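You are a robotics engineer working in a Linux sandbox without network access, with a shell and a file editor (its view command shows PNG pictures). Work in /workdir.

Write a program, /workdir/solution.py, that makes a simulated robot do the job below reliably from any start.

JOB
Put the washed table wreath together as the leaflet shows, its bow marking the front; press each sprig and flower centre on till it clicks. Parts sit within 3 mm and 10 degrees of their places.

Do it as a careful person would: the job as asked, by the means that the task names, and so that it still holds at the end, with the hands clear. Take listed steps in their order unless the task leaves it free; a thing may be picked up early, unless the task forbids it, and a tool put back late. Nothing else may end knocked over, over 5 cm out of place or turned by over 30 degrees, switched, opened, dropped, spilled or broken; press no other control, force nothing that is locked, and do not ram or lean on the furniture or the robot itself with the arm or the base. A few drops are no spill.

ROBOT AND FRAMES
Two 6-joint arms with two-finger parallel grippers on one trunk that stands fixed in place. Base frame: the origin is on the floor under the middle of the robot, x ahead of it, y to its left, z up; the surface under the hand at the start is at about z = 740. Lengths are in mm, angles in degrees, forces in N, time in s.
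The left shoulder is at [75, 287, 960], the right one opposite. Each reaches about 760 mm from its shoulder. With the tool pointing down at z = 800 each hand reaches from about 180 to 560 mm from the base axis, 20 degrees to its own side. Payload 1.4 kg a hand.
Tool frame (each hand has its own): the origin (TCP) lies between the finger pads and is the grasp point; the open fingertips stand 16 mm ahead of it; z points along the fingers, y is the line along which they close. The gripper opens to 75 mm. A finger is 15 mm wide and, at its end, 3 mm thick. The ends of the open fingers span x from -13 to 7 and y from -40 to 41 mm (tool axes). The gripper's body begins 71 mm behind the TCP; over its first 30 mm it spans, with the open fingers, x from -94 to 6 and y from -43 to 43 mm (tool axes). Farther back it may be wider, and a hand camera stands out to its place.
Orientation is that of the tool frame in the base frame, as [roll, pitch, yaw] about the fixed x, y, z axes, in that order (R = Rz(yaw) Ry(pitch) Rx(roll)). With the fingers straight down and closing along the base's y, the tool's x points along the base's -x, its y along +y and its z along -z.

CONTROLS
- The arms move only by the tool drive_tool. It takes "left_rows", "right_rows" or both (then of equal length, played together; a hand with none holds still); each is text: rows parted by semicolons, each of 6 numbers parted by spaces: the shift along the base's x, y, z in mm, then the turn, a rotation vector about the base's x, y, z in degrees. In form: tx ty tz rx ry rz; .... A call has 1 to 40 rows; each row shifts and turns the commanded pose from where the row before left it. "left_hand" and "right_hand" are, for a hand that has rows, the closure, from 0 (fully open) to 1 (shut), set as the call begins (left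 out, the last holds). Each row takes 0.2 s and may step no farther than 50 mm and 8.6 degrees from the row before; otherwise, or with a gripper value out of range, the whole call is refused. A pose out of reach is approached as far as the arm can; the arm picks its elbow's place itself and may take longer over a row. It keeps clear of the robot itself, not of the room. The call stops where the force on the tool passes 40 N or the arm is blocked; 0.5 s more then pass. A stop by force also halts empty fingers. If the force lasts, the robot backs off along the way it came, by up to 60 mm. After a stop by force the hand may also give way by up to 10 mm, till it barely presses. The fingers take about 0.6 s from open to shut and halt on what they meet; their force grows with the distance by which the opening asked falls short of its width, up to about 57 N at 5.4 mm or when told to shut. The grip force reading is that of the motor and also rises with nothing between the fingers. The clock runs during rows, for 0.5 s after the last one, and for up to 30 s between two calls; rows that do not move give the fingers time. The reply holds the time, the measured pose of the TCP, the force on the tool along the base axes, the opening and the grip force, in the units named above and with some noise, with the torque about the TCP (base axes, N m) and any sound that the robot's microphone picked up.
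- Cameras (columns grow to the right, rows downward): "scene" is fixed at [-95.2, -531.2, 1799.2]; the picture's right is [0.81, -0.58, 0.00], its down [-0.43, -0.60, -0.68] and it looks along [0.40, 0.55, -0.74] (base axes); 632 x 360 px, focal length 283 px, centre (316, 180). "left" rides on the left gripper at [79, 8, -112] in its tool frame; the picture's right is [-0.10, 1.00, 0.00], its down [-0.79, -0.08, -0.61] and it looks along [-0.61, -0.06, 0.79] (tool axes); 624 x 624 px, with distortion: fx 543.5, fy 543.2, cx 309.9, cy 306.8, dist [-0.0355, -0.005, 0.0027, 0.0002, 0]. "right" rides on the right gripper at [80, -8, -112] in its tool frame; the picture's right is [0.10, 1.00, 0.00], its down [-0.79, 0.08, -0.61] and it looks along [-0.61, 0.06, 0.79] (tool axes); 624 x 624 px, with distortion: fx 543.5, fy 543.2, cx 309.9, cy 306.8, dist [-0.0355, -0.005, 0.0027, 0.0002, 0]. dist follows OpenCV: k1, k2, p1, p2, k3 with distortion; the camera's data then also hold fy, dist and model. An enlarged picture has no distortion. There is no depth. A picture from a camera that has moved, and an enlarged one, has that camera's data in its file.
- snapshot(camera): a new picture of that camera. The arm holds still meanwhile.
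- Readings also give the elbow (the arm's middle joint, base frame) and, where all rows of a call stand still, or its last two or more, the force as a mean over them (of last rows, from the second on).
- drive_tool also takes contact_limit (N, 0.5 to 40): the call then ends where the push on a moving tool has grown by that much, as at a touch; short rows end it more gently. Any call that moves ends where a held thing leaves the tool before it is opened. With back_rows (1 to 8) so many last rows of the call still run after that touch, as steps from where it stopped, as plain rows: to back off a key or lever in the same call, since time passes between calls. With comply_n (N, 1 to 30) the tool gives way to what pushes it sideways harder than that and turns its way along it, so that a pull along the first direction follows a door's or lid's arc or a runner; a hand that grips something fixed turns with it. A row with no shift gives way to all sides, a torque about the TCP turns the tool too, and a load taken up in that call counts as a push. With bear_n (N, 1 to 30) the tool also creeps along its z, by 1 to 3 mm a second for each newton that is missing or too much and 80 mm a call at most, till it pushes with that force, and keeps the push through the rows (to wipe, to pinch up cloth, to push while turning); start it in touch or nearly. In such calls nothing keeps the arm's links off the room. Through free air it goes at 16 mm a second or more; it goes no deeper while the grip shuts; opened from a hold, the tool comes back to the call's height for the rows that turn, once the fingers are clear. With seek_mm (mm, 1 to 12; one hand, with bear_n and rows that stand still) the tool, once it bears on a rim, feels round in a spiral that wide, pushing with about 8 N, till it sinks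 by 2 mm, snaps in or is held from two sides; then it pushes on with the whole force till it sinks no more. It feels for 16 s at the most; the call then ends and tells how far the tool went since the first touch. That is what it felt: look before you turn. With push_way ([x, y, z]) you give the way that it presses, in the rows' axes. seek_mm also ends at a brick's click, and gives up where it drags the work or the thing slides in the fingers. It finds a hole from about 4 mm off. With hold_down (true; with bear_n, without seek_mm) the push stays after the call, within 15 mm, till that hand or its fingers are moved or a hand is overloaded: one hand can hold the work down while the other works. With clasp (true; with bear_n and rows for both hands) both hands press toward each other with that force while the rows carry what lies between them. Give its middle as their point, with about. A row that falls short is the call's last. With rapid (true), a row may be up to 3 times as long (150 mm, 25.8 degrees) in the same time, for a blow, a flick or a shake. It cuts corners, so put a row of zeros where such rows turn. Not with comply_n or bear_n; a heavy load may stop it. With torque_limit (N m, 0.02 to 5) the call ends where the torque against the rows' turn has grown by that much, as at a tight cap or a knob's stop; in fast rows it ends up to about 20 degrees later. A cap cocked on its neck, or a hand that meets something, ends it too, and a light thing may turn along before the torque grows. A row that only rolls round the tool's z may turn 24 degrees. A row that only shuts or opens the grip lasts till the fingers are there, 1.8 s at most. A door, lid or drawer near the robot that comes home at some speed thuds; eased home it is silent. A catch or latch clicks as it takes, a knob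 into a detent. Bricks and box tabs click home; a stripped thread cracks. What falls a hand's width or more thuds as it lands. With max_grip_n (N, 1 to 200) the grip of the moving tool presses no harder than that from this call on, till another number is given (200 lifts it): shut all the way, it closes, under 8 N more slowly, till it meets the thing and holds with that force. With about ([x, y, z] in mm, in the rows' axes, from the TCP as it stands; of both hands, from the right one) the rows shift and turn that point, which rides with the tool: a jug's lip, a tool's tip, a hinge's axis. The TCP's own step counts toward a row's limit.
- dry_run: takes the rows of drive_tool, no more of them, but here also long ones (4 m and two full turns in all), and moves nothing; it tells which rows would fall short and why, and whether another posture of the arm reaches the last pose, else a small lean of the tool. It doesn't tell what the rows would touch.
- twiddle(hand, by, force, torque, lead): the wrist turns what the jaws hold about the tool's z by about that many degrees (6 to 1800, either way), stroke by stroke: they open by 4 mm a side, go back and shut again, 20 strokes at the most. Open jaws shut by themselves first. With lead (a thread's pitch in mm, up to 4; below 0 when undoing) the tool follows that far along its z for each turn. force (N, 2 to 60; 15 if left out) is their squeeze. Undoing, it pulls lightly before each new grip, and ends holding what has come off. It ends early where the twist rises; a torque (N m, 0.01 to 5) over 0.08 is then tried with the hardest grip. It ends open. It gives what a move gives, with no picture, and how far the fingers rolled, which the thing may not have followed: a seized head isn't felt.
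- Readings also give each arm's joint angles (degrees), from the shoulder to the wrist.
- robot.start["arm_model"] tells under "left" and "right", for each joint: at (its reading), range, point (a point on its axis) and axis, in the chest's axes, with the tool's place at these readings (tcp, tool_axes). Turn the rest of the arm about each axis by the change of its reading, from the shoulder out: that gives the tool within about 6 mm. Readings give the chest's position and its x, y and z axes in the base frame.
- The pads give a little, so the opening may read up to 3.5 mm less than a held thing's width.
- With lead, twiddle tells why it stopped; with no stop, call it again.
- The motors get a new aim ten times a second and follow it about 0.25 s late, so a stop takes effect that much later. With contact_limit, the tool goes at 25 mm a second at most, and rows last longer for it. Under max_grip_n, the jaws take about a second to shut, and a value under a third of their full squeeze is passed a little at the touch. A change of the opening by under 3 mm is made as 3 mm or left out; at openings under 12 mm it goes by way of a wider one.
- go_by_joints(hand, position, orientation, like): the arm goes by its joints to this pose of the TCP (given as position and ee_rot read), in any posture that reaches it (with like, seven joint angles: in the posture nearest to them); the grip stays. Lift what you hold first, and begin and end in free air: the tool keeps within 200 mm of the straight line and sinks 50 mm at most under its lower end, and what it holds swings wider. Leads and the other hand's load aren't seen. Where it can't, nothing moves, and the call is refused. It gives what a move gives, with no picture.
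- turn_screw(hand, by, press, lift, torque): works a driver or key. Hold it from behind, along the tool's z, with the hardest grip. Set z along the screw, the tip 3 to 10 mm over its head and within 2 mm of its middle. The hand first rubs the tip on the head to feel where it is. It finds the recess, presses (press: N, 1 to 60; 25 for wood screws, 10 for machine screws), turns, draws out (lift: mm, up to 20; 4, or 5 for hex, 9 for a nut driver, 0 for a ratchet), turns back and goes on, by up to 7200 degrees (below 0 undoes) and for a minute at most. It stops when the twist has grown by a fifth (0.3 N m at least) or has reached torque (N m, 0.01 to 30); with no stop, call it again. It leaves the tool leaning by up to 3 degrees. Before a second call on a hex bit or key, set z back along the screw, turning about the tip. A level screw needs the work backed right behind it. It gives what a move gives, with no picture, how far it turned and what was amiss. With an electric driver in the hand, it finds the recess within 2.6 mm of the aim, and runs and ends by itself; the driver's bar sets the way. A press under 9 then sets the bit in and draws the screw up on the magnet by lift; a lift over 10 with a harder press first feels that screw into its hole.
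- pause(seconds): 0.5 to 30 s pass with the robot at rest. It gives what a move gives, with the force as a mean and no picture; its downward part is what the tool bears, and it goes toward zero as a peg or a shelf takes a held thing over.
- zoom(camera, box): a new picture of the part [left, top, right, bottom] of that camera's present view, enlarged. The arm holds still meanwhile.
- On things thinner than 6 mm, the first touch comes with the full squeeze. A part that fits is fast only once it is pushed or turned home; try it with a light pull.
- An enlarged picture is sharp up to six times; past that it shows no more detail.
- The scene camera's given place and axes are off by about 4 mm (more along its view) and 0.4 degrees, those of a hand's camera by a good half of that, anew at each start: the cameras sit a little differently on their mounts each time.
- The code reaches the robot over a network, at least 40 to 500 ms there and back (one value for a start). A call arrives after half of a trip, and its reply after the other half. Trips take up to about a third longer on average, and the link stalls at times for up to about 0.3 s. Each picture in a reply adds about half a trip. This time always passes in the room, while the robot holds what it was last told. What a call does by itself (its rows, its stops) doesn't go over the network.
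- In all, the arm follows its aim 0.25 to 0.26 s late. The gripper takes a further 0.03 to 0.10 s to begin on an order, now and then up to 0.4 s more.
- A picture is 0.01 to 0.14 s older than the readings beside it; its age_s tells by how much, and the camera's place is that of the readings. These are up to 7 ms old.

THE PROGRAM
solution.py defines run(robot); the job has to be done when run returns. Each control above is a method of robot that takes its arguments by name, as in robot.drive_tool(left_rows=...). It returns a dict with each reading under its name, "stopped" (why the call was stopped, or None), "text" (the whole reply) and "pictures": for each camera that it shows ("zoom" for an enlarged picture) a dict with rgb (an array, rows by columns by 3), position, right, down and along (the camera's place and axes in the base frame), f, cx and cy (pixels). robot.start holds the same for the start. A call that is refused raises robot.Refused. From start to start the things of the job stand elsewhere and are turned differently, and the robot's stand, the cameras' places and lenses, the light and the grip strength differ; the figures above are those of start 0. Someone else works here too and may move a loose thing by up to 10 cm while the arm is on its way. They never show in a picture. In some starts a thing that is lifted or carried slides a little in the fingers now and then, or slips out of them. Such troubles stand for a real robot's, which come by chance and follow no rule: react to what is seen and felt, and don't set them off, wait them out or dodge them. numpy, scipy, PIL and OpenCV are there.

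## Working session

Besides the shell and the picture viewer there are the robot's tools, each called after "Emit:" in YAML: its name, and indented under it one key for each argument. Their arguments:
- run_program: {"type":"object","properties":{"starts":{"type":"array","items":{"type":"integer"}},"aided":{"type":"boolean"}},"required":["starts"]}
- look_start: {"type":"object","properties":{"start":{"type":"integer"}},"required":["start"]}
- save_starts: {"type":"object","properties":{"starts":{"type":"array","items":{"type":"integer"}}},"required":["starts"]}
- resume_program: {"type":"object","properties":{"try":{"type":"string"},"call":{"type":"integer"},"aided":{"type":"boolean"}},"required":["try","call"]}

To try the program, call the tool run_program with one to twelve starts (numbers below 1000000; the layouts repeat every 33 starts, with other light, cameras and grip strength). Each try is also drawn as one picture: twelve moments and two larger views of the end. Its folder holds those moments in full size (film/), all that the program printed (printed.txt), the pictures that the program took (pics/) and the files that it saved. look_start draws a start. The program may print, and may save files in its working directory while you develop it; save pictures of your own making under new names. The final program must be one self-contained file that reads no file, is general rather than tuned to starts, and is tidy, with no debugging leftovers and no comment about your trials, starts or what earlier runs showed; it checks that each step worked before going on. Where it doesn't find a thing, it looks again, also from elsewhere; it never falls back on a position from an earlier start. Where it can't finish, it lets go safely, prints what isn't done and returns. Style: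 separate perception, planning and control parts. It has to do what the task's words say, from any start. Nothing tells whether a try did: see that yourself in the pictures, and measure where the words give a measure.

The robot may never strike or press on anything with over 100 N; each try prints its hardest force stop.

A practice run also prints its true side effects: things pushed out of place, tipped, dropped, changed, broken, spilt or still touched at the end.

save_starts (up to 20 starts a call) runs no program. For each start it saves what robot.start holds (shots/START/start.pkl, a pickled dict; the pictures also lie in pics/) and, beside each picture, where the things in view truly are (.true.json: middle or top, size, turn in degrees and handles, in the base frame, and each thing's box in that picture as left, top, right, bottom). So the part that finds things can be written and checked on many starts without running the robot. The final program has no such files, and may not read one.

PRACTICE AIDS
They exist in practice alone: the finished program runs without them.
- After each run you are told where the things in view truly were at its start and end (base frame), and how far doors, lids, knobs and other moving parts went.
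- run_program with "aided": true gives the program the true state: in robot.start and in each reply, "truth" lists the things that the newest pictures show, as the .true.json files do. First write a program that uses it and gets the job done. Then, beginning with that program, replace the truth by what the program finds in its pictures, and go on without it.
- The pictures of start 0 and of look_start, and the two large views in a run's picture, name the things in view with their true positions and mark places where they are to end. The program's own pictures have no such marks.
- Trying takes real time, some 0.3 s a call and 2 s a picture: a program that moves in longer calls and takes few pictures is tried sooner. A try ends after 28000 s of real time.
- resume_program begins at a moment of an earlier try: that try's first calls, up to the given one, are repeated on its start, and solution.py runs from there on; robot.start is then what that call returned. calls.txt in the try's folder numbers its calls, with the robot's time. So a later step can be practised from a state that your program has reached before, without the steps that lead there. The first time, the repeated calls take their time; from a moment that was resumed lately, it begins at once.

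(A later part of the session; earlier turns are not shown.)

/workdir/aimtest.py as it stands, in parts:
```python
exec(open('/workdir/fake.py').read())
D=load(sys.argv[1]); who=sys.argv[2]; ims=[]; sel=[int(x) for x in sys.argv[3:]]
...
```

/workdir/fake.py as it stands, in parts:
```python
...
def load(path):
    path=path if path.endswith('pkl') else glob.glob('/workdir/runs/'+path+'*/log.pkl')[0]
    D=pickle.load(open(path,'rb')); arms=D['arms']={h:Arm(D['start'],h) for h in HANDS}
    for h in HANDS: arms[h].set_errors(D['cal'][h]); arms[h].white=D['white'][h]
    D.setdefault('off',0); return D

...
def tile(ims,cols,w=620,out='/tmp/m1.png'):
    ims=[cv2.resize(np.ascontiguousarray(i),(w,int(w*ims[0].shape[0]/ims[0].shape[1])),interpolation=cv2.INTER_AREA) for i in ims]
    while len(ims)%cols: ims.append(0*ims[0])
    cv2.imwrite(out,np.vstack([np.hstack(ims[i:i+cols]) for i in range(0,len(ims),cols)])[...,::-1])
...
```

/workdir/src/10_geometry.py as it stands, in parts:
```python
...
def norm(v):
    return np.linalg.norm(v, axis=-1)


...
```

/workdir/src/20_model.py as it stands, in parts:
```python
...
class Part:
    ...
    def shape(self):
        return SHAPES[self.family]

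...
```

View /workdir/runs/028_start224/film.png

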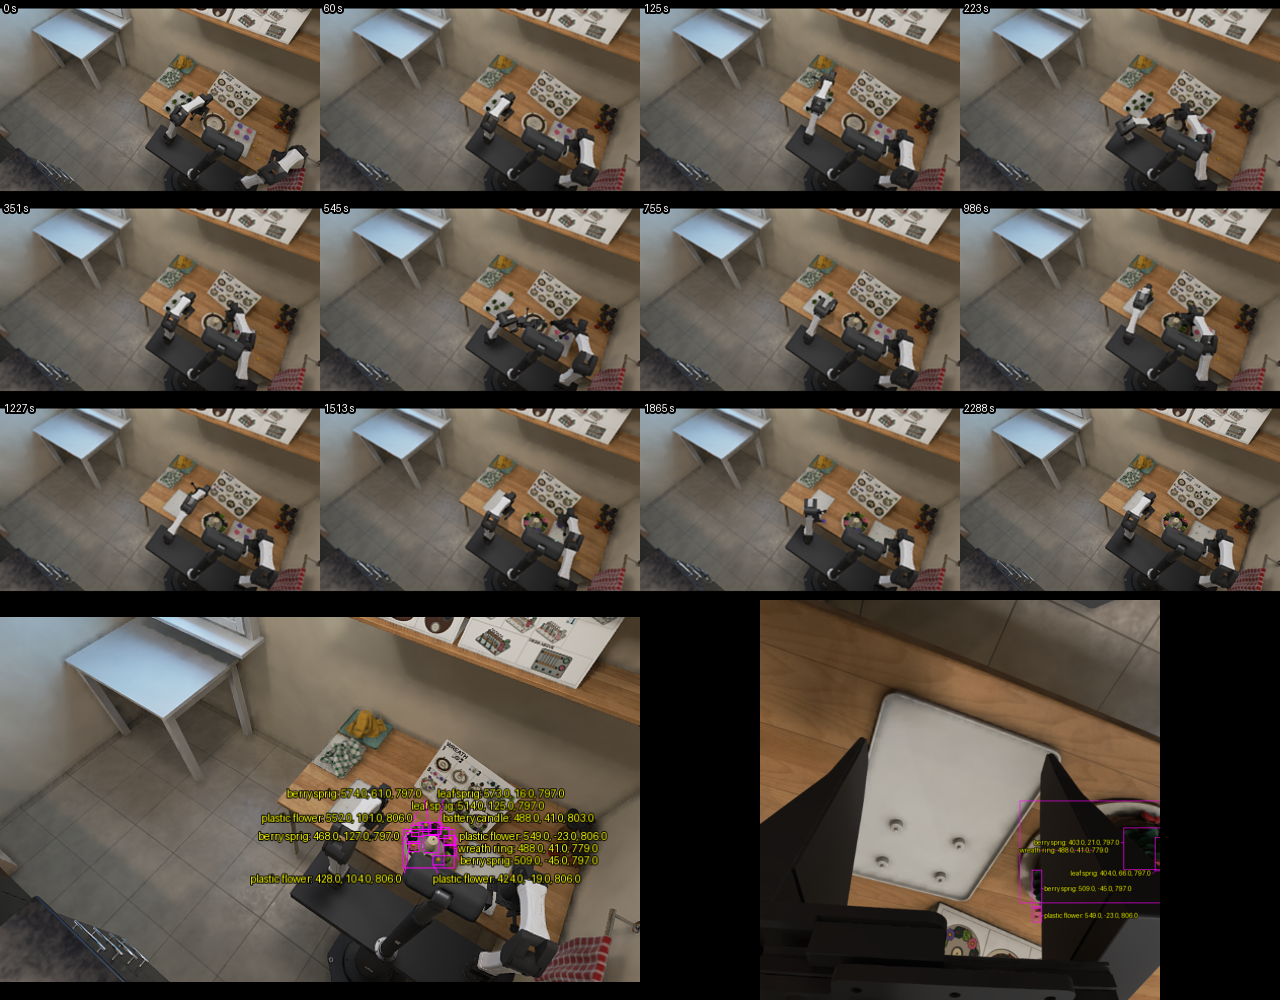

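```bash
cd /workdir && cat src/80_job.py
```

```text
# ======================================================================================
# THE JOB: looking round, handling one part, and the leaflet's steps
# ======================================================================================

class Scout:
    """Takes the hands' cameras round the table, and keeps the world up to date."""

    SEARCH_AIMS = ((440, 50), (440, 200), (440, -120), (580, 50), (320, 50))

    def __init__(self, driver):
        self.driver, self.arms, self.world = driver, driver.arms, driver.world

    def pictures_from(self, arm, postures):
        """A picture from each of the postures that the arm can get to."""
        for joints in postures:
            if self.driver.try_to_go(arm, joints):
                yield self.driver.look(arm)

    def look_for_ring(self, arm, target):
        """The ring, up to a quarter turn, if it shows near the target; a faint trace of it gets a second look."""
        for _ in range(2):
            joints, cameras = viewpoints(arm, target, (340, 400), self.driver.obstacles(arm), rows=(-110,), gap=40)
            if not len(joints):
                break
            self.driver.go(arm, joints[np.argmin(travel(joints, arm.home) - elevation(cameras, target))])
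            view = self.driver.look(arm)
            middle, score = spot_ring(view)
            ring = fit_ring(view, pose(middle), 30, range(0, 90, 3)) if score > 0.4 else None
            if ring is not None:
                return pose(apply(ring, RING_TOP * Z) * [1, 1, 0], turn(Z, bearing(ring[:3, 0])))
            if score < 0.3:
                break
            target = middle + RING_TOP * Z
        return None

    def find_ring(self):
        """Look round with both hands till the ring shows."""
        for aim, arm in product(self.SEARCH_AIMS, self.arms):
            ring = self.look_for_ring(arm, np.r_[aim, RING_TOP])
            self.driver.go_home(arm)
            if ring is not None:
                return ring
        raise NoWay("the ring wasn't found")

    def sight_ring(self, ring):
        """See the ring from many sides: that gives its place, its bow, and what is off in each arm.
        Gives None if the sightings don't agree."""
        sightings, votes, gap = [], np.zeros(4), np.inf
        for arm in self.arms:
            whites, postures = [], varied_views(arm, ring, self.driver.obstacles(arm), 7)
            for view in self.pictures_from(arm, in_short_order(arm.joints, postures)):
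                seen = fit_ring(view, ring)
                if seen is None:
                    seen = fit_ring(view, ring, 100, range(-12, 13, 3))
                if seen is not None:
                    sightings.append((arm, view.joints, inverse(view.pose) @ seen))
                    votes += bow_votes(view, seen)
                    whites.append(plate_colour(view, seen))
                    ring, gap = calibrate(self.arms, sightings, ring)
            self.driver.go_home(arm)
            if len(whites) < 4:
                return None
            arm.white = np.median(whites, 0)
        return ring @ pose(rotation=turn(Z, 90 * votes.argmax())) if gap < 12 else None

    def measure_ring(self):
        world = self.world
        for _ in range(3):
            ring = self.find_ring()
            world.middle = ring[:3, 3]
            world.room = room_solids(world.middle, False)
            world.ring = self.sight_ring(ring)
            if world.ring is not None:
                return
        raise NoWay("the ring couldn't be measured")

    def look_over(self, arm, area, most):
        """At most so many pictures that cover the area."""
        cells = level_cells(area, 25.0, 755.0).reshape(-1, 3)
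        self.driver.go_home(self.driver.other(arm))
        return list(self.pictures_from(arm, covering_views(arm, cells, self.driver.obstacles(arm), most)))

    def survey(self):
        """Look over the table on both sides of the ring: the trays, the parts, and what else stands there.
        Every survey after the first takes in the table's margins too."""
        world, (x, y, _) = self.world, self.world.middle
        views, trays, pegs = [], [], []
        sides, margins = ((y + 130, y + 580), (y - 580, y - 130)), ((y + 500, y + 620), (y - 750, y - 540))
        for arm, (low, high), margin in zip(self.arms, sides, margins):
            own = self.look_over(arm, ((x - 190, x + 290), (low + 15, high - 30)), 8)
            if world.surveyed:
                own += self.look_over(arm, ((x - 220, x + 200), margin), 3)
                own += self.look_over(arm, ((x + 270, x + 380), (low, high)), 2)
            tray = find_tray(Evidence(own), ((x - 200, x + 400), (low, high)))
            views += own
            if tray is not None:
                trays.append(tray)
                pegs.extend(apply(tray, TRAY_PEGS[arm.hand]))
        evidence, area = Evidence(views), ((x - 200, x + 400), (y - 630, y + 610))
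        world.trays, world.tray_pegs, world.loose = trays, pegs, []
        world.loose = find_parts(evidence.without_ring(world), world.wanted(), area, world)
        world.bare, world.clutter = find_clutter(evidence, area, world)
        corner = find_table_corner(evidence.without(world.loose), world.middle) if world.surveyed else NEAREST_CORNER
        world.room, world.surveyed = room_solids(world.middle, True, corner), True

    def search_near(self, spot):
        """Find the parts round a spot anew."""
        world, area = self.world, square_round(spot, 150)
        arm = min(self.arms, key=lambda each: norm(each.kinematics.base - spot))
        evidence = Evidence(self.look_over(arm, area, 4))
        world.loose = [part for part in world.loose if np.abs(part.middle - spot)[:2].max() > 140]
        wanted = world.wanted() - Counter(part.kind for part in world.loose)
        world.loose += find_parts(evidence.without_ring(world).without(world.loose), wanted, area, world)

    def find_ring_again(self, tolerance=0.0):
        """Look for the ring round its last place, which is kept if no peg seems farther from it than the tolerance."""
        world, spot = self.world, self.world.ring[:3, 3]
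        arm = min(self.arms, key=lambda each: (bool(each.held), norm((each.kinematics.base - spot)[:2])))
        ring = find_wreath(Evidence(self.look_over(arm, square_round(spot, 130), 4)), world)
        if ring is None:
            raise NoWay("the ring wasn't found again")
        if norm(apply(ring - world.ring, PEGS)).max() > tolerance:
            world.ring = ring
        world.clutter = [column for column in world.clutter
                         if norm(((column.low + column.high) / 2 - ring[:3, 3])[:2]) > PLATE_RADIUS + 10]

    def confirm(self, arm, seat):
        """Look whether the seat's part is on it; tells whether all is as it was thought to be."""
        if not looks_empty([self.driver.look(arm)], seat, self.world):
            return True
        self.driver.grip(arm, WIDE_OPEN)
        self.find_ring_again()
        spot = Part(seat.kind, seat.frame(self.world.ring))
        views = list(self.pictures_from(arm, close_views(arm, spot, arm.joints, self.driver.obstacles(arm))))
        if looks_empty(views, seat, self.world):
            seat.filled = seat.clicked = False
            raise Dropped(spot)
        return False

    def close_look(self, part, grip):
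        """Look at the part from above and from just over it; tells whether it still lies as was planned for."""
        arm, views = grip.arm, []
        over = arm.solve(shifted(grip.tool(part.frame), RISE * Z))
        postures = close_views(arm, part, over, self.world.solids())
        for joints in (postures if part.family == "sprig" else postures[1:]) + [over]:
            self.driver.go(arm, joints)
            views.append(self.driver.look(arm))
        part.views = part.views + views[:-2]
        frame, worth = refit(views[-2:], part, self.world, self.world.loose, 9.0)
        if worth < 0.5:
            raise Moved(part)
        before, part.frame = copy(part), frame
        part.views = views[-2:] + (part.views if norm(part.middle - before.middle) < 22 else [])
        return norm(part.middle - before.middle) < 8 and angle_between(part.axis, before.axis) < 20

    def check_in_hand(self, arm, views, exactly):
        """Measure how the part sits in the fingers; tells whether that is about as was thought."""
        in_hand, worth = locate_held(views, arm, self.world)
        ends = np.array([0 * Z, arm.held.length * Z])
        steady = norm(apply(in_hand, ends) - apply(arm.in_hand, ends)).max() < 9
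        if worth > 0.3 and (exactly or not steady):
            arm.place_in_hand(in_hand)
        return steady or worth <= 0.3

    def take_aim(self, arm, seat, grip, least_share):
        """Hold the part over its seat and measure both; tells whether both were about where they should be.
        The ring is, if at least this share of its pegs' outline matches."""
        driver, helper, world = self.driver, self.driver.other(arm), self.world
        tool, mouth = grip.tool(seat.frame(world.ring)), seat.spot + seat.depth * Z
        driver.go(arm, arm.solve(shifted(tool, (seat.depth + HOVER) * Z)))
        views, target = [driver.look(arm)], apply(world.ring, mouth)
        solids = world.solids() + arm.solids(width=WIDE_OPEN) + arm.solids(arm.solve(tool))
        for joints in side_views(helper, arm, target, solids, world, 2):
            if driver.try_to_go(helper, joints):
                views.append(driver.look(helper, (target + arm.held.frame[:3, 3]) / 2, 200))
        driver.try_to_go(helper, helper.home, winding=True)
        ring, share = locate_ring(views, world, arm)
        if share < least_share:
            self.find_ring_again(4.0)
            return False
        level = pose(rotation=turn(Z, bearing(ring[:3, 0])))
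        world.ring = shifted(level, (apply(ring, mouth) - apply(level, seat.spot)) * [1, 1, 0])
        return self.check_in_hand(arm, views, True)


class Handler:
    """Picks, passes, sets down, fits and presses one part at a time."""

    def __init__(self, driver, scout):
        self.driver, self.arms, self.world, self.scout = driver, driver.arms, driver.world, scout
        self.presses = Counter()

    def withdraw(self, arm, opening, step):
        """Open the fingers a little, move them away, and open them fully."""
        self.driver.grip(arm, opening)
        self.driver.shift(arm, step)
        self.driver.grip(arm, WIDE_OPEN)

    def pick_up(self, arm, part, hold):
        """Take the part and lift it; tells whether it is in the fingers."""
        driver, grips = self.driver, find_grips(arm, part.frame, [hold], self.world, RISE, part)
        if not grips:
            return False
        tool, opening = grips[0].tool(part.frame), grips[0].opening
        entry = tool @ pose(-hold.entry * Z)
        over, ramp = arm.solve(shifted(entry, RISE * Z)), run_up(arm, entry, entry[:3, 3], 8.0)
        if np.abs(over - arm.joints).max() > 12:
            driver.go(arm, over)
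        driver.line(arm, shifted(entry, (RISE - 8) * Z), opening=opening)
        if driver.approach(arm, shifted(entry, 8 * Z)) and driver.land(arm, ramp(8, 0, 6), 0 * Z, (6, 6, 3.8)):
            if hold.entry:
                driver.approach(arm, tool, 3.0)
            driver.grip(arm, 0)
            if part.fills(arm.width, hold):
                self.world.loose.remove(part)
                arm.grasp(part, hold)
                driver.shift(arm, RISE * Z)
                return True
        part.views = []
        self.withdraw(arm, opening, RISE * Z)
        return False

    def hand_over(self, meeting):
        """Pass a part on; the giver lets go only once the taker's fingers have shut on it."""
        giver, taker, hold, driver = meeting.giver, meeting.taker, meeting.hold, self.driver
        back, part, opening = pose(-BACK_OFF * Z), giver.held, hold.width + 18
        driver.go(giver, meeting.joints)
        driver.go(taker, taker.solve(part.frame @ hold.tools(meeting.spin) @ back), room=0.0)
        self.scout.check_in_hand(giver, [driver.look(arm) for arm in self.arms], False)
        tool = part.frame @ hold.tools(meeting.spin)
        way = taker.solve(between(tool @ back, tool, 6))
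        gaps = ball_gap(*taker.balls(way, opening), *giver.balls(giver.joints, giver.width))
        if taker.margin(way).min() < 0 or gaps.min() < -2:
            raise NoWay(f"a {NAMES[part.kind]} has slid too far to be passed to the other hand")
        driver.line(taker, tool @ back, opening=opening)
        if driver.approach(taker, tool):
            driver.grip(taker, 0)
            if part.fills(taker.width, hold) and giver.held:
                taker.grasp(giver.release(), hold)
        if giver.held:
            self.withdraw(taker, hold.width + 16, -BACK_OFF * taker.tool[:3, 2])
            raise NoWay(f"a {NAMES[part.kind]} couldn't be passed to the other hand")
        self.withdraw(giver, giver.hold.width + 16, -BACK_OFF * giver.tool[:3, 2])

    def set_down(self, arm, frame, grip):
        driver, tool = self.driver, grip.tool(frame)
        driver.go(arm, arm.solve(shifted(tool, RISE * Z)))
        driver.approach(arm, shifted(tool, -1.5 * Z), 5.0)
        self.world.loose.append(Part(arm.release().kind, frame))
        self.withdraw(arm, grip.opening, RISE * Z)

    def let_go(self, arm):
        """Open the fingers just over a spare spot, whatever they hold and however they hold it."""
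        spots = np.array(spare_spots(self.world, [arm], 12)).reshape(-1, 1, 3)
        tools = pose(spots + (RISE + 60) * Z, tool_down(*grid(np.arange(-90, 91, 30), (0, 20))))
        joints = arm.solve(tools).reshape(-1, 6)
        joints = joints[arm.margin(joints) > 3]
        try:
            if len(joints):
                self.driver.go(arm, joints[np.argmin(strain(arm, joints) - gaps_at(arm, joints, self.world.solids()))])
                self.driver.approach(arm, shifted(arm.tool, -(RISE + 25) * Z))
        finally:
            arm.release()
            self.withdraw(arm, WIDE_OPEN, RISE * Z)

    def free_hands(self):
        """Raise the hands, set down what they hold, and open them."""
        for arm in self.arms:
            if arm.tool[2, 3] < 870:
                self.driver.shift(arm, min(RISE, 880 - arm.tool[2, 3]) * Z)
        for arm in self.arms:
            if arm.held:
                with suppress(NoWay):
                    self.set_down(arm, *plan_setting_down(arm, self.world))
            if arm.held or 4 < arm.width < WIDE_OPEN - 8:
                self.let_go(arm)
            elif arm.width <= 4:
                self.driver.grip(arm, WIDE_OPEN)

    def engage(self, arm, seat, tool):
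        """Lower the part onto its seat, trying spots round the aim; tells whether it slid all the way on."""
        driver, search, inset = self.driver, Search(1.3, 1.5), 5.0
        entered = shifted(tool, (seat.depth - inset) * Z)
        mouth = apply(entered, arm.in_hand[:3, 3])

        def offset():
            return arm.held.frame[:3, 3] - mouth
        if not driver.approach(arm, shifted(entered, 14 * Z)):
            return False
        for _ in range(6):
            aim = search.best()
            ramp = run_up(arm, shifted(entered, aim), mouth + aim, 14.0)
            if not driver.land(arm, ramp(14, inset + 2, 6), arm.in_hand[:3, 3], (0.9, 0.9, np.inf)):
                return False
            search.missed(offset())
            driver.follow(arm, ramp(inset + 2, 0, 5)[1:])
            if offset()[2] < inset / 2:
                driver.line(arm, shifted(arm.tool, (inset - seat.depth - offset()[2]) * Z), 2.5)
                if offset()[2] < inset - seat.depth + 3.8:
                    return True
                driver.shift(arm, (seat.depth + 2) * Z, 4.0)
        return False

    def fit_on(self, arm, seat):
        """Put the held part on its seat, let go of it, and see that it is there."""
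        for least_share in (0.27, 0.27, 0.18, 0.18, 0.12):
            grips = seat_grips(arm, seat, self.world, [ActualHold(arm)])
            if not grips:
                raise NoWay(f"a {NAMES[seat.kind]} can't be fitted as it is held")
            if self.scout.take_aim(arm, seat, grips[0], least_share):
                self.driver.clicked = False
                if self.engage(arm, seat, seat.frame(self.world.ring) @ ActualHold(arm).tools(grips[0].spin)):
                    arm.release()
                    self.withdraw(arm, grips[0].opening, (seat.depth + HOVER) * Z)
                    seat.filled, seat.clicked = True, seat.clicks and self.driver.clicked
                    self.scout.confirm(arm, seat)
                    return
                self.driver.shift(arm, (seat.spot[2] + seat.depth + HOVER - arm.held.frame[2, 3]) * Z)
        raise NoWay(f"a {NAMES[seat.kind]} didn't go on")

    def press(self, arm, tool, tip):
        """Set the fingertips (tool frame) on a part's top, and press harder and harder till it clicks or they slide."""
        driver, top = self.driver, apply(tool, tip) - OVER_TOP * Z
        ramp = run_up(arm, tool, top, 12.0)
        if driver.approach(arm, shifted(tool, 12 * Z)) and driver.land(arm, ramp(12, 2, 6), tip, (1.5, 1.5, np.inf)):
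            driver.follow(arm, ramp(2, -OVER_TOP, 4)[1:])
            posture = driver.servos[arm].goal
            for force in (2, 16, 21, 26, 30):
                through, astray = driver.bear_down(arm, posture, top, force), apply(arm.tool, tip) - top
                if driver.clicked or not through or norm(astray[:2]) > 7 or -astray[2] > 6.5 + force / 4:
                    break
            driver.bear_down(arm, posture, top, 0)
        driver.line(arm, shifted(tool, PRESS_RISE * Z))

    def press_home(self, seat):
        """Press a part on with the shut fingertips, and listen for its click.
        A part jams if it is pressed off its middle, so further presses aim a little nearer and farther."""
        driver, grips = self.driver, plan_presses(seat, self.arms, self.world)
        if not grips:
            raise NoWay(f"no way found to press a {NAMES[seat.kind]} home")
        grip, farther = grips[self.presses[seat] // 3 % len(grips)], (0, -4, 4)[self.presses[seat] % 3]
        self.presses[seat] += 1
        arm, tool = grip.arm, grip.tool(seat.frame(self.world.ring))
        tool = shifted(tool, farther * heading(bearing(tool[:3, 3] - arm.kinematics.base)))
        driver.go_home(driver.other(arm))
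        driver.grip(arm, 0)
        driver.go(arm, arm.solve(shifted(tool, PRESS_RISE * Z)))
        if self.scout.confirm(arm, seat):
            driver.clicked = False
            self.press(arm, tool, np.insert(grip.hold.point, 1, 0))
            driver.grip(arm, WIDE_OPEN)
            seat.clicked = driver.clicked

    def run_errand(self, errand):
        part, pick, arm = errand.part, errand.pick, errand.put.arm
        if not self.scout.close_look(part, pick) or not self.pick_up(pick.arm, part, pick.hold):
            return
        for meeting in errand.meetings:
            self.hand_over(meeting)
        if errand.seat:
            self.fit_on(arm, errand.seat)
        else:
            grips = find_grips(arm, errand.spot, [ActualHold(arm)], self.world, RISE, slacks=(12,))
            self.set_down(arm, *((errand.spot, grips[0]) if grips else plan_setting_down(arm, self.world)))


class Job:
    """Goes through the leaflet's steps in their order, and takes stock after every setback."""

    def __init__(self, robot):
        self.arms = [Arm(robot.start, hand) for hand in HANDS]
        self.world = World()
        self.driver = Driver(robot, self.arms, self.world)
        self.scout = Scout(self.driver)
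        self.handler = Handler(self.driver, self.scout)
        self.shunned = []

    def advance(self, seats):
        """Do the next thing toward finishing these seats."""
        unpressed = [seat for seat in seats if seat.filled]
        parts = [part for part in self.world.loose if any(seat.kind == part.kind for seat in seats)]
        if unpressed:
            self.handler.press_home(unpressed[0])
        elif parts:
            errand = plan_errand(parts, seats, self.arms, self.world, self.shunned)
            self.shunned.append((errand.part, errand.pick.arm.hand, errand.pick.hold))
            self.handler.run_errand(errand)
        else:
            raise Stuck(f"a {NAMES[seats[0].kind]} wasn't found")

    def take_stock(self, trouble):
        """After a setback: empty the hands, and look again at what may have changed."""
        self.handler.free_hands()
        if isinstance(trouble, Moved) or not self.world.complete:
            with suppress(NoWay):
                self.scout.find_ring_again(8.0)
        if isinstance(trouble, Dropped):
            self.scout.search_near(trouble.part.middle)
        if isinstance(trouble, (Moved, Stuck)) or not self.world.complete:
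            self.scout.survey()

    def do_step(self, step):
        """Work on one of the leaflet's steps till it is done, or till setbacks have become too many."""
        setbacks, trouble = [], None
        for _ in range(8 * len(step) + 12):
            try:
                if trouble:
                    self.take_stock(trouble)
                    trouble = None
                seats = [seat for seat in step if not seat.done]
                if not seats:
                    return
                self.advance(seats)
            except NoWay as setback:
                trouble = setback
                setbacks.append(setback)
            if sum(isinstance(setback, Stuck) for setback in setbacks) > 4:
                break
        if not all(seat.done for seat in step):
            raise trouble or NoWay("a step couldn't be finished")

    def work(self):
        for arm in self.arms:
            self.driver.go_home(arm)
        self.scout.measure_ring()
        self.scout.survey()
        for step in self.world.steps:
            self.do_step(step)

    def finish(self):
        """Leave both hands empty and clear, and tell what isn't done."""
        with suppress(NoWay):
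            self.handler.free_hands()
        for arm in self.arms:
            with suppress(NoWay):
                self.driver.go_home(arm)
        lacking = Counter((seat.kind, seat.filled) for seat in self.world.seats if not seat.done)
        for (kind, filled), count in lacking.items():
            print(f"Not done: {count} x {NAMES[kind]} not {'pressed home' if filled else 'fitted'}.")


def run(robot):
    job = Job(robot)
    try:
        job.work()
    except Exception as trouble:
        print(f"Stopped: {trouble}.")
    job.finish()
```

```bash
cd /workdir && for s in 221 224 229 231; do ls runs/028_start$s/pics/*.png | tail -8 | xargs -n1 basename | tr '\n' ' '; echo; tail -3 runs/028_start$s/calls.txt | tr '\n' ';'; echo; done; cat fake.py | head -60
```

```text
744_left.png 754_right.png 756_right.png 764_right.png 766_zoom.png 768_zoom.png 778_right.png 781_right.png 
731 1657.9 s drive_tool;732 1659.3 s drive_tool;733 1663.4 s drive_tool;
961_left.png 972_right.png 974_right.png 981_right.png 983_zoom.png 985_zoom.png 994_right.png 997_right.png 
1006 2282.8 s drive_tool;1007 2284.1 s drive_tool;1008 2288.1 s drive_tool;
833_right.png 848_left.png 850_left.png 858_left.png 860_zoom.png 862_zoom.png 871_left.png 874_left.png 
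820 1733.6 s drive_tool;821 1735.2 s drive_tool;822 1739.0 s drive_tool;
775_right.png 785_right.png 787_right.png 795_right.png 797_zoom.png 799_zoom.png 808_right.png 811_right.png 
760 1576.9 s drive_tool;761 1578.5 s drive_tool;762 1582.3 s drive_tool;
"""Offline helpers."""
import pickle,glob,time,sys
for f in sorted(glob.glob(__import__('os').environ.get('SRC','/workdir/src')+'/*.py')): exec(compile(open(f).read(),f,'exec'))
np.set_printoptions(precision=1,suppress=True,linewidth=200)
def load(path):
    path=path if path.endswith('pkl') else glob.glob('/workdir/runs/'+path+'*/log.pkl')[0]
    D=pickle.load(open(path,'rb')); arms=D['arms']={h:Arm(D['start'],h) for h in HANDS}
    for h in HANDS: arms[h].set_errors(D['cal'][h]); arms[h].white=D['white'][h]
    D.setdefault('off',0); return D

def view_of(D,e):
    p=dict(e['pic']); p['rgb']=cv2.imdecode(p['rgb'],1); v=View(p); a=D['arms'][e['hand']]
    v.arm,v.joints=a,e['joints']; v.tool=a.tool_at(v.joints); v.pose=v.tool@a.mount; v.hidden=gripper_mask(v,v.tool,e['arms'][e['hand']]['width']); return v
def tile(ims,cols,w=620,out='/tmp/m1.png'):
    ims=[cv2.resize(np.ascontiguousarray(i),(w,int(w*ims[0].shape[0]/ims[0].shape[1])),interpolation=cv2.INTER_AREA) for i in ims]
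    while len(ims)%cols: ims.append(0*ims[0])
    cv2.imwrite(out,np.vstack([np.hstack(ims[i:i+cols]) for i in range(0,len(ims),cols)])[...,::-1])
PAL=np.array([(0,0,0),(70,70,90),(150,100,50),(200,200,200),(255,240,170),(255,160,0),(255,255,0),(255,120,180),(130,60,255),(255,0,0),(0,255,255),(120,220,0),(0,90,50)],np.uint8)
def mosaic(views,level,xr,yr):
    import warnings; warnings.simplefilter('ignore'); st=[]
    for v in views:
        cells,px,flat=top_down(v,level,xr,yr,1.0)
        ok=v.inside(px)&(sample(v.hidden,px)==0); f=flat/v.arm.white*200; f[~ok]=np.nan; st.append(f)
    return np.clip(np.nan_to_num(np.nanmedian(st,0)),0,255).astype(np.uint8)
def draw_part(im,proj,p,col=(255,0,255)):
    for pts in p.outline(): cv2.polylines(im,[np.round(cv2.convexHull(proj(pts).astype(np.float32))*16).astype(np.int32)],True,col,1,cv2.LINE_AA,4)
def world_of(s):
    w=pickle.load(open('/workdir/worlds.pkl','rb'))[s]; W=World(); W.ring=w['ring']; W.trays=w['trays']; W.tray_pegs=w['pegs']; W.bare=w['bare']; W.surveyed=True
    W.middle=W.ring[:3,3]; W.room=[Solid(pose((a+b)/2),(b-a)/2) for a,b in w['room']]; W.loose=[Part(k,f) for k,f in w['loose']]
    arms=[Arm(w['start'],h) for h in HANDS]
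    for a in arms: a.set_errors(w['cal'][a.hand]); a.joints=a.solve(HOME[a.hand])
    return W,arms
def state_of(D,e):
    """World and arms as they were at this view."""
    W=World(); W.ring=e['ring']; W.loose=[Part(k,f) for k,f in e['loose']]; W.surveyed=True
    for st,fl in zip(W.steps,e['filled']):
        for s,f in zip(st,fl): s.filled=f
    holder=None
    for h,a in D['arms'].items():
        r=e['arms'][h]; a.joints,a.width,a.held=r['joints'],r['width'],None
        if r['held']: a.held=Part(r['held'],None); a.hold=Hold(*r['hold']); a.place_in_hand(r['in_hand']); holder=a
    return W,holder
def groups(D,who):
    out=[]; last=None
    for e in D['views']:
        if e['who']==who:
            if last is None or last['who']!=who or e['n']-last['n']>4 or (who=='take_aim' and e['arms'][e['hand']]['held']): out.append([])
            out[-1].append(e)
        last=e
    return out
def true_of(D,es,p):
    T=[t for e in es for t in (e['truth'] or []) if 'size' in t]
    return min(T,key=lambda t:norm(t['centre']-p)) if T else None
def crop(v,c,mm,size=400):
    """crop round a point; gives the image and a projector"""
    h=mm*v.scale(c)/2; m=v.project(c); k=size/(2*h)
    im=cv2.warpAffine(v.rgb,np.array([[k,0,-k*(m[0]-h)],[0,k,-k*(m[1]-h)]]),(size,size),flags=cv2.INTER_CUBIC)
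    return np.clip(255*(im/255.)**0.7,0,255).astype(np.uint8),lambda p:(v.project(p)-m+h)*k
def dots(im,px,col,r=1):
    for p in px: cv2.circle(im,tuple(np.round(p*8).astype(int).tolist()),r*8,col,-1,cv2.LINE_AA,3)
```

```bash
cd /workdir && cat > /tmp/endt.py <<'E'
import sys,glob,json,re
sys.path.insert(0,'/workdir')
exec(open('/workdir/fake.py').read())
run=sys.argv[1]; ims=[]
for s in sys.argv[2:]:
    d=f'/workdir/runs/{run}_start{s}'
    P=sorted(glob.glob(d+'/pics/*.png'),key=lambda p:int(re.findall(r'(\d+)_\w+\.png',p)[0]))
    im=cv2.imread(P[-1])[...,::-1]
    im=np.clip(255*(im/255.)**0.75,0,255).astype(np.uint8).copy()
    cv2.putText(im,s,(10,40),0,1.3,(255,255,0),3); ims.append(im)
tile(ims,4,420,'/tmp/m1.png')
E
python3 /tmp/endt.py 028 221 222 223 224 225 226 227 228 229 230 231 232
```

```text
(no output)
```

View /tmp/m1.png

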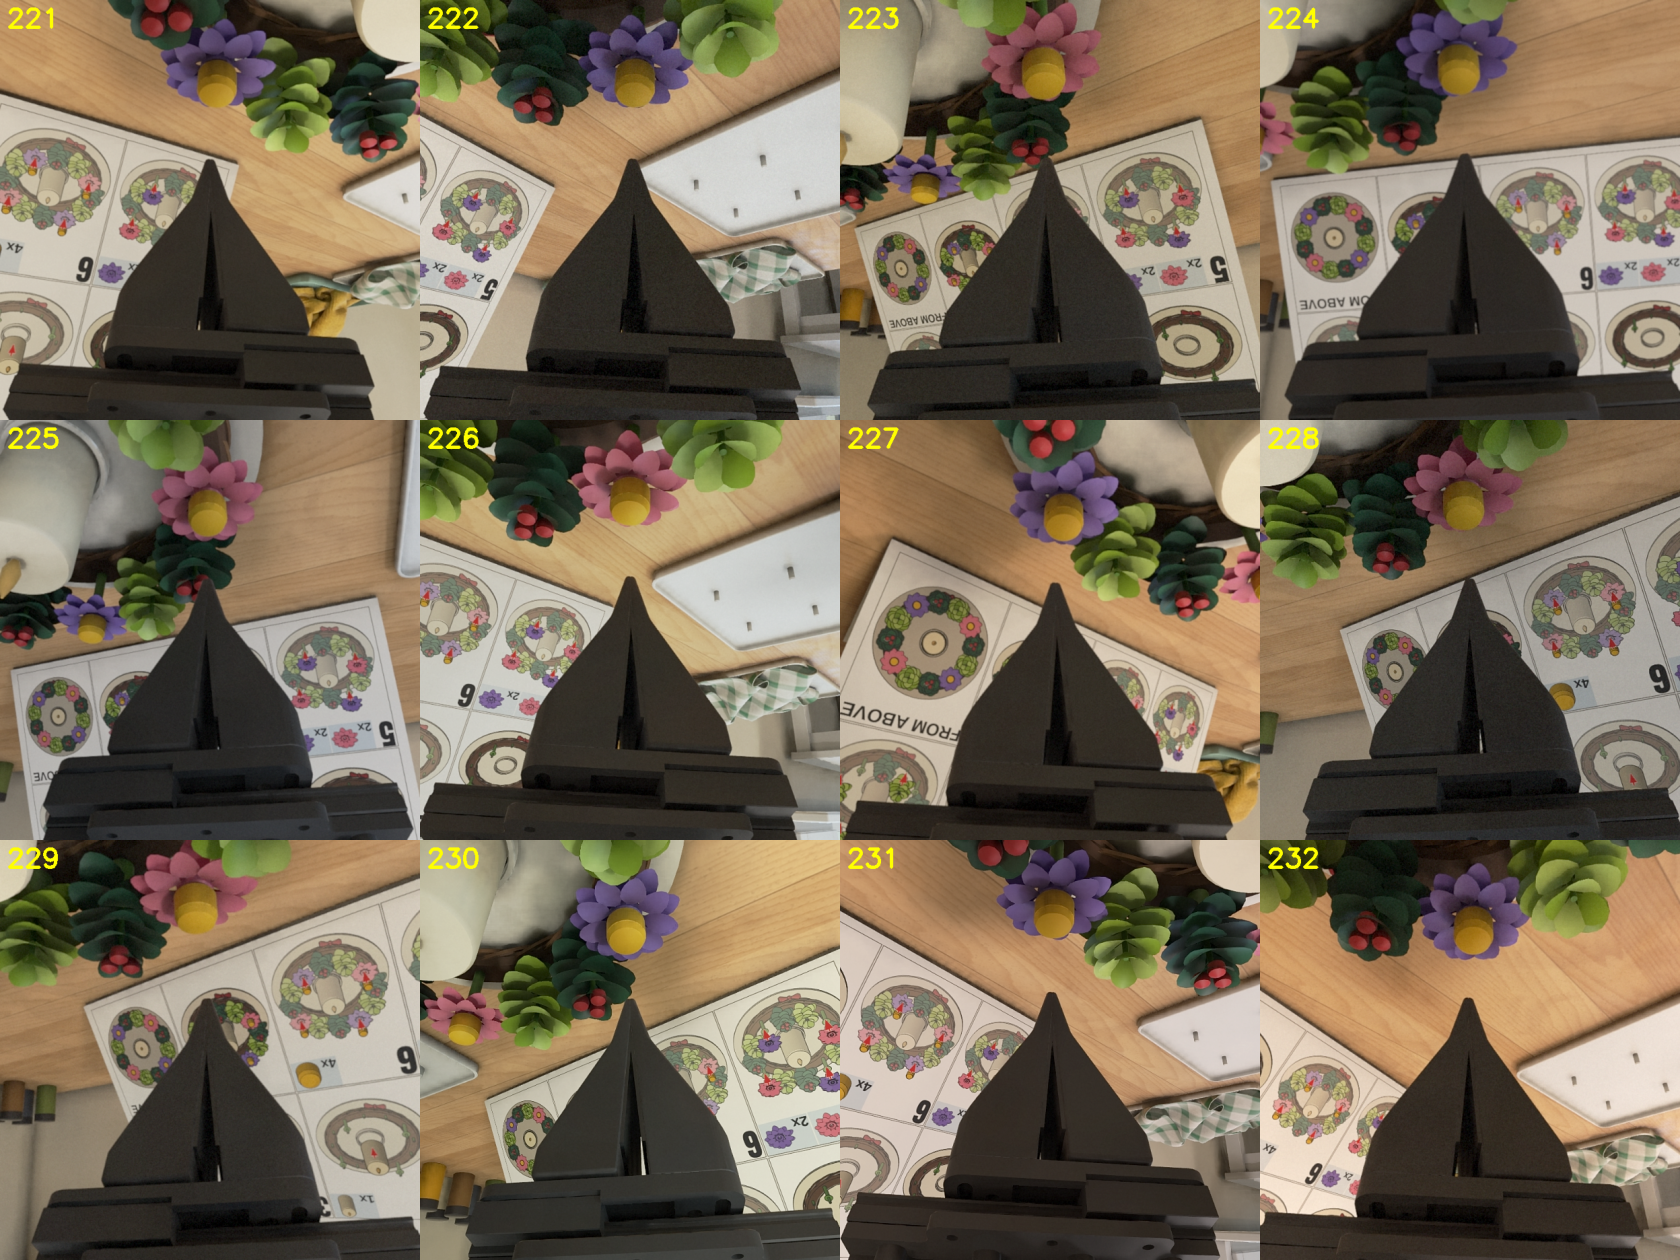

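```bash
cd /workdir && cat > /tmp/leaf.py <<'E'
import sys,glob,re,cv2,numpy as np
run=sys.argv[1]
def pics(s): return sorted(glob.glob(f'/workdir/runs/{run}_start{s}/pics/*.png'),key=lambda p:int(re.findall(r'(\d+)_\w+\.png',p)[0]))
ref=cv2.imread(sorted(glob.glob('/workdir/runs/028_start227/pics/*.png'),key=lambda p:int(re.findall(r'(\d+)_\w+\.png',p)[0]))[-1])
sift=cv2.SIFT_create(); g=lambda i:cv2.cvtColor(i,cv2.COLOR_BGR2GRAY)
m=np.zeros(ref.shape[:2],np.uint8); cv2.fillPoly(m,[np.array([(80,185),(290,275),(190,500),(0,500),(0,340)])],255)
k0,d0=sift.detectAndCompute(g(ref),m); bf=cv2.BFMatcher()
M=cv2.getRotationMatrix2D((135,350),200,1.6); M[:,2]+=(210-135,210-350); M=np.vstack([M,[0,0,1]])
out=[]
for s in sys.argv[2:]:
    best=(0,None)
    for p in pics(s)[::2]:
        if 'zoom' in p: continue
        im=cv2.imread(p); k,d=sift.detectAndCompute(g(im),None)
        if d is None or len(k)<10: continue
        ms=[a for a,b in bf.knnMatch(d0,d,k=2) if a.distance<0.75*b.distance]
        if len(ms)<12: continue
        H,inl=cv2.findHomography(np.float32([k[a.trainIdx].pt for a in ms]),np.float32([k0[a.queryIdx].pt for a in ms]),cv2.RANSAC,3)
        if H is None: continue
        w=cv2.warpPerspective(im,M@H,(420,420)); dark=(g(w)[110:380,80:340]<25).mean()
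        sc=inl.sum()*(1-dark)**6
        if sc>best[0]: best=(sc,w)
    w=best[1] if best[1] is not None else np.zeros((420,420,3),np.uint8)
    cv2.putText(w,s,(5,410),0,1,(0,0,255),2); out.append(w)
while len(out)%4: out.append(0*out[0])
cv2.imwrite('/tmp/m1.png',np.vstack([np.hstack(out[i:i+4]) for i in range(0,len(out),4)]))
E
time python3 /tmp/leaf.py 028 221 222 223 224 225 226 227 228 229 230 231 232
```

```text
real	1m20.692s
user	1m16.218s
sys	0m12.037s
```

View /tmp/m1.png

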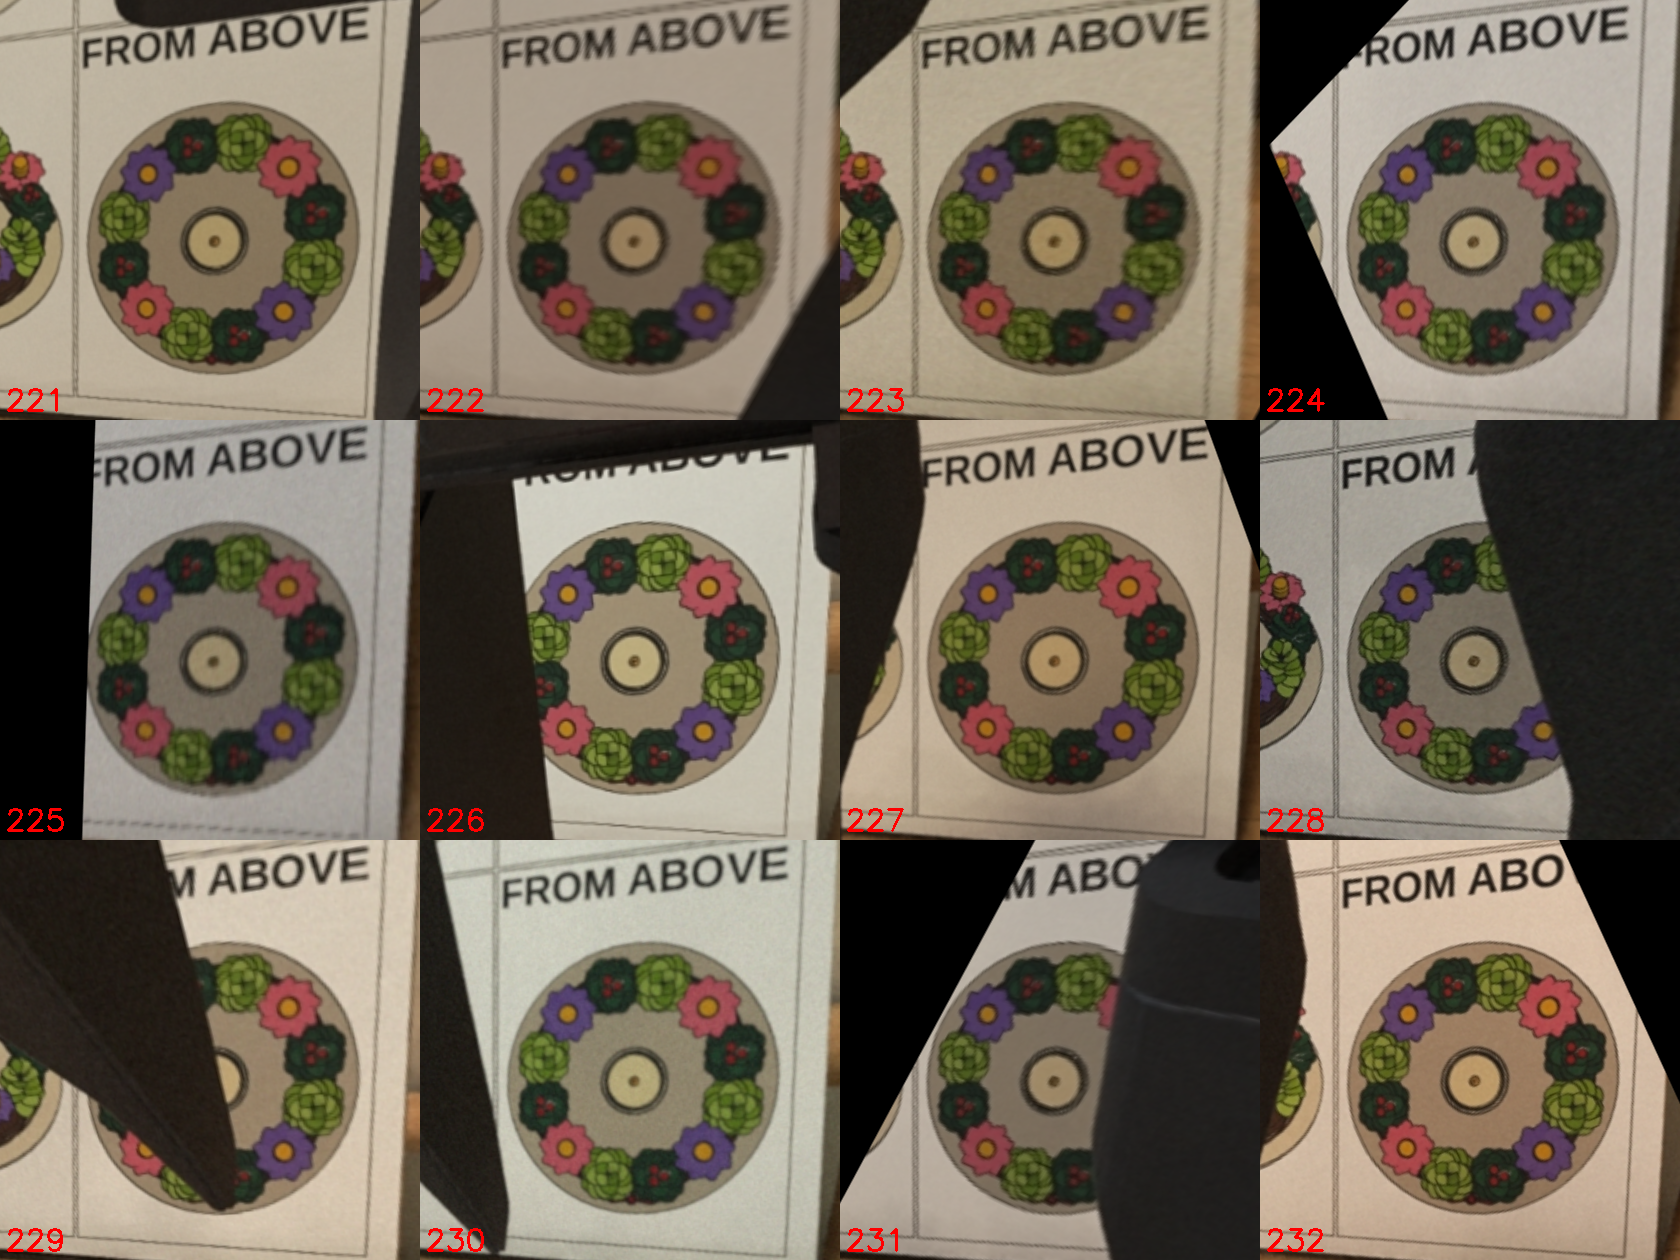

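```bash
cd /workdir && cat runs/028_start221/pics/781_right.json | head -c 600; echo; cat > /tmp/chk.py <<'E'
import sys,glob,re,cv2,json,numpy as np
def pics(run,s): return sorted(glob.glob(f'/workdir/runs/{run}_start{s}/pics/*.png'),key=lambda p:int(re.findall(r'(\d+)_\w+\.png',p)[0]))
def back(p,mask,z):
    j=json.load(open(p[:-3]+'json')); v,u=np.nonzero(mask)
    R=np.array([j['right'],j['down'],j['along']]); o=np.array(j['position'])
    d=np.stack([(u-j['cx'])/j['f'],(v-j['cy'])/j['f'],np.ones(len(u))],1)@R
    return o+d*((z-o[2])/d[:,2])[:,None]
def check(run,s,ring,turned):
    P=[p for p in pics(run,s) if 'zoom' not in p and 'scene' not in p]
    def votes(P,f,z,rad,angs,tol):
        out=np.zeros(4)
        T=np.array(ring)+rad*np.stack([np.cos(np.radians(angs)),np.sin(np.radians(angs))],1)
        for p in P:
            h,sa,va=cv2.split(cv2.cvtColor(cv2.imread(p),cv2.COLOR_BGR2HSV)); m=f(h,sa,va)
            if m.sum():
                q=back(p,m,z)[:,:2]; out+=(np.linalg.norm(q[:,None]-T,axis=2)<tol).sum(0)
        return out
    A=turned+90*np.arange(4)
    bow=votes(P[2:16],lambda h,s,v:((h<3)|(h>172))&(s>150)&(v>50),762,108,A,30)
    b=A[bow.argmax()]; F=b+45+90*np.arange(4)
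    pu=votes(P[-24:],lambda h,s,v:(h>118)&(h<145)&(s>70)&(v>40),808,88,F,40)
    pi=votes(P[-24:],lambda h,s,v:(h>160)&(h<178)&(s>70)&(s<165)&(v>90),808,88,F,40)
    print(s,'bow at turned%+d'%(90*bow.argmax()),'share %.2f'%(bow.max()/bow.sum()),'flowers from the bow:',['purple' if a>c else 'pink' for a,c in zip(pu,pi)],np.round(np.maximum(pu,pi)/(pu+pi+1e-9),2))
if __name__=='__main__':
    for s,x,y,t in [(221,402,66,30),(222,482,-35,116),(223,480,29,-160),(224,488,41,-92),(225,401,131,31),(226,398,38,26),(227,373,-88,10),(228,458,64,163),(229,531,88,-22),(230,483,75,-84),(231,416,20,-139),(232,411,-46,101)]:
        check('028',s,(x,y),t)
E
python3 /tmp/chk.py
cat > /tmp/tol.py <<'E'
import numpy as np
D={221:((402,66,30),[(487,44),(425,151),(317,88),(379,-19),(424,152),(380,-19),(317,89)],[(464,129),(465,5),(340,4),(340,128)],[(317,43),(487,90),(425,-18)],(402,65)),
222:((482,-35,116),[(510,49),(566,-63),(454,-118),(399,-7),(566,-62),(510,49),(399,-7)],[(541,-100),(417,-93),(548,24),(424,31)],[(569,-17),(500,-121),(465,52)],(482,-35)),
223:((480,29,-160),[(560,-9),(517,108),(400,65),(443,-51),(560,-8),(517,108)],[(430,101),(552,79),(408,-22),(531,-43)],[(488,-59),(472,116),(393,21),(568,36)],(481,29)),
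224:((488,41,-92),[(552,101),(549,-23),(424,-19),(428,104),(549,-23),(428,105),(552,101)],[(468,127),(509,-45),(403,21),(574,61)],[(514,125),(573,16),(404,66)],(488,41)),
225:((401,131,31),[(316,151),(422,216),(487,110),(380,45),(422,216),(486,110),(380,45)],[(462,194),(464,70),(338,192)],[(317,106),(426,46),(377,215),(486,155)],(401,130)),
226:((398,38,26),[(482,9),(370,-46),(314,66),(426,121),(426,121),(481,10),(370,-45)],[(340,104),(332,-20),(456,-28),(464,96)],[(415,-48),(484,55),(312,21)],(397,37)),
227:((373,-88,10),[(445,-139),(423,-16),(301,-38),(322,-161),(301,-38),(322,-160),(445,-139)],[(293,-126),(410,-168),(452,-51),(335,-9)],[(380,-1),(365,-176),(460,-96)],(373,-90)),
228:((458,64,163),[(417,142),(381,23),(500,-14),(536,106),(500,-14),(417,142),(381,23)],[(455,-24),(546,61),(370,67),(461,152)],[(533,17),(384,111),(505,139)],(458,64)),
229:((531,88,-22),[(496,169),(612,122),(565,7),(449,54),(612,122)],[(618,77),(443,99),(541,175),(520,0)],[(584,158),(478,18),(460,141),(601,35)],(530,87)),
230:((483,75,-84),[(539,144),(551,20),(428,7),(415,131),(415,131),(539,143),(551,20)],[(566,106),(515,-7),(401,44),(452,158)],[(498,162),(570,61),(397,90)],(483,76)),
231:((416,20,-139),[(504,14),(328,26),(503,14)],[(489,-29),(465,93),(367,-53),(343,69)],[(337,-18),(454,-59),(377,99),(495,59)],(416,19)),
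232:((411,-46,101),[(460,26),(483,-95),(361,-119),(337,2),(484,-95),(460,27)],[(332,-85),(372,33),(490,-8),(449,-125)],[(498,-52),(323,-40),(417,41),(405,-134)],(411,-45))}
for s,((x,y,t),F,B,L,c) in D.items():
    def e(P,a):
        A=np.radians(t+a+90*np.arange(4)); T=np.array([x,y])+88*np.stack([np.cos(A),np.sin(A)],1)
        return np.linalg.norm(np.array(P)[:,None]-T,axis=2).min(1).max()
    print(s,'worst mm: flowers/centres %.1f berry %.1f leaf %.1f candle %.1f'%(e(F,45),e(B,15),e(L,75),np.hypot(c[0]-x,c[1]-y)))
E
python3 /tmp/tol.py
```

```text
{"position": [385.9, -23.5, 939.2], "right": [-0.5841, 0.8115, -0.014], "down": [0.3171, 0.244, 0.9165], "along": [0.7472, 0.531, -0.3999], "f": 543.5, "cx": 309.9, "cy": 306.8, "fy": 543.2, "dist": [-0.0355, -0.005, 0.0027, 0.0002, 0], "model": "radial", "age_s": 0.021}
221 bow at turned+270 share 1.00 flowers from the bow: ['purple', 'pink', 'purple', 'pink'] [1. 1. 1. 1.]
222 bow at turned+270 share 1.00 flowers from the bow: ['purple', 'pink', 'purple', 'pink'] [1. 1. 1. 1.]
223 bow at turned+270 share 1.00 flowers from the bow: ['purple', 'pink', 'purple', 'pink'] [1. 1. 1. 1.]
224 bow at turned+270 share 1.00 flowers from the bow: ['purple', 'pink', 'purple', 'pink'] [1. 1. 1. 1.]
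225 bow at turned+270 share 1.00 flowers from the bow: ['purple', 'pink', 'purple', 'pink'] [1. 1. 1. 1.]
226 bow at turned+270 share 1.00 flowers from the bow: ['purple', 'pink', 'purple', 'pink'] [1. 1. 1. 1.]
227 bow at turned+270 share 1.00 flowers from the bow: ['purple', 'pink', 'purple', 'pink'] [0.99 1.   1.   1.  ]
228 bow at turned+270 share 1.00 flowers from the bow: ['purple', 'pink', 'purple', 'pink'] [1. 1. 1. 1.]
229 bow at turned+270 share 1.00 flowers from the bow: ['purple', 'pink', 'purple', 'pink'] [0.99 1.   0.99 1.  ]
230 bow at turned+270 share 1.00 flowers from the bow: ['purple', 'pink', 'purple', 'pink'] [1. 1. 1. 1.]
231 bow at turned+270 share 1.00 flowers from the bow: ['purple', 'pink', 'purple', 'pink'] [1.   1.   0.99 1.  ]
232 bow at turned+270 share 1.00 flowers from the bow: ['purple', 'pink', 'purple', 'pink'] [0.98 1.   1.   1.  ]
221 worst mm: flowers/centres 1.3 berry 1.4 leaf 1.2 candle 1.0
222 worst mm: flowers/centres 1.8 berry 1.9 leaf 1.4 candle 0.0
223 worst mm: flowers/centres 1.2 berry 0.5 leaf 0.7 candle 1.0
224 worst mm: flowers/centres 1.4 berry 1.2 leaf 1.1 candle 0.0
225 worst mm: flowers/centres 1.3 berry 0.3 leaf 1.0 candle 1.0
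226 worst mm: flowers/centres 1.0 berry 0.5 leaf 0.4 candle 1.4
227 worst mm: flowers/centres 1.1 berry 1.1 leaf 0.9 candle 2.0
228 worst mm: flowers/centres 0.8 berry 0.1 leaf 0.7 candle 0.0
229 worst mm: flowers/centres 1.1 berry 0.8 leaf 0.7 candle 1.4
230 worst mm: flowers/centres 0.9 berry 1.0 leaf 1.5 candle 1.0
231 worst mm: flowers/centres 0.8 berry 0.2 leaf 0.6 candle 1.0
232 worst mm: flowers/centres 1.6 berry 0.6 leaf 0.8 candle 1.0
```

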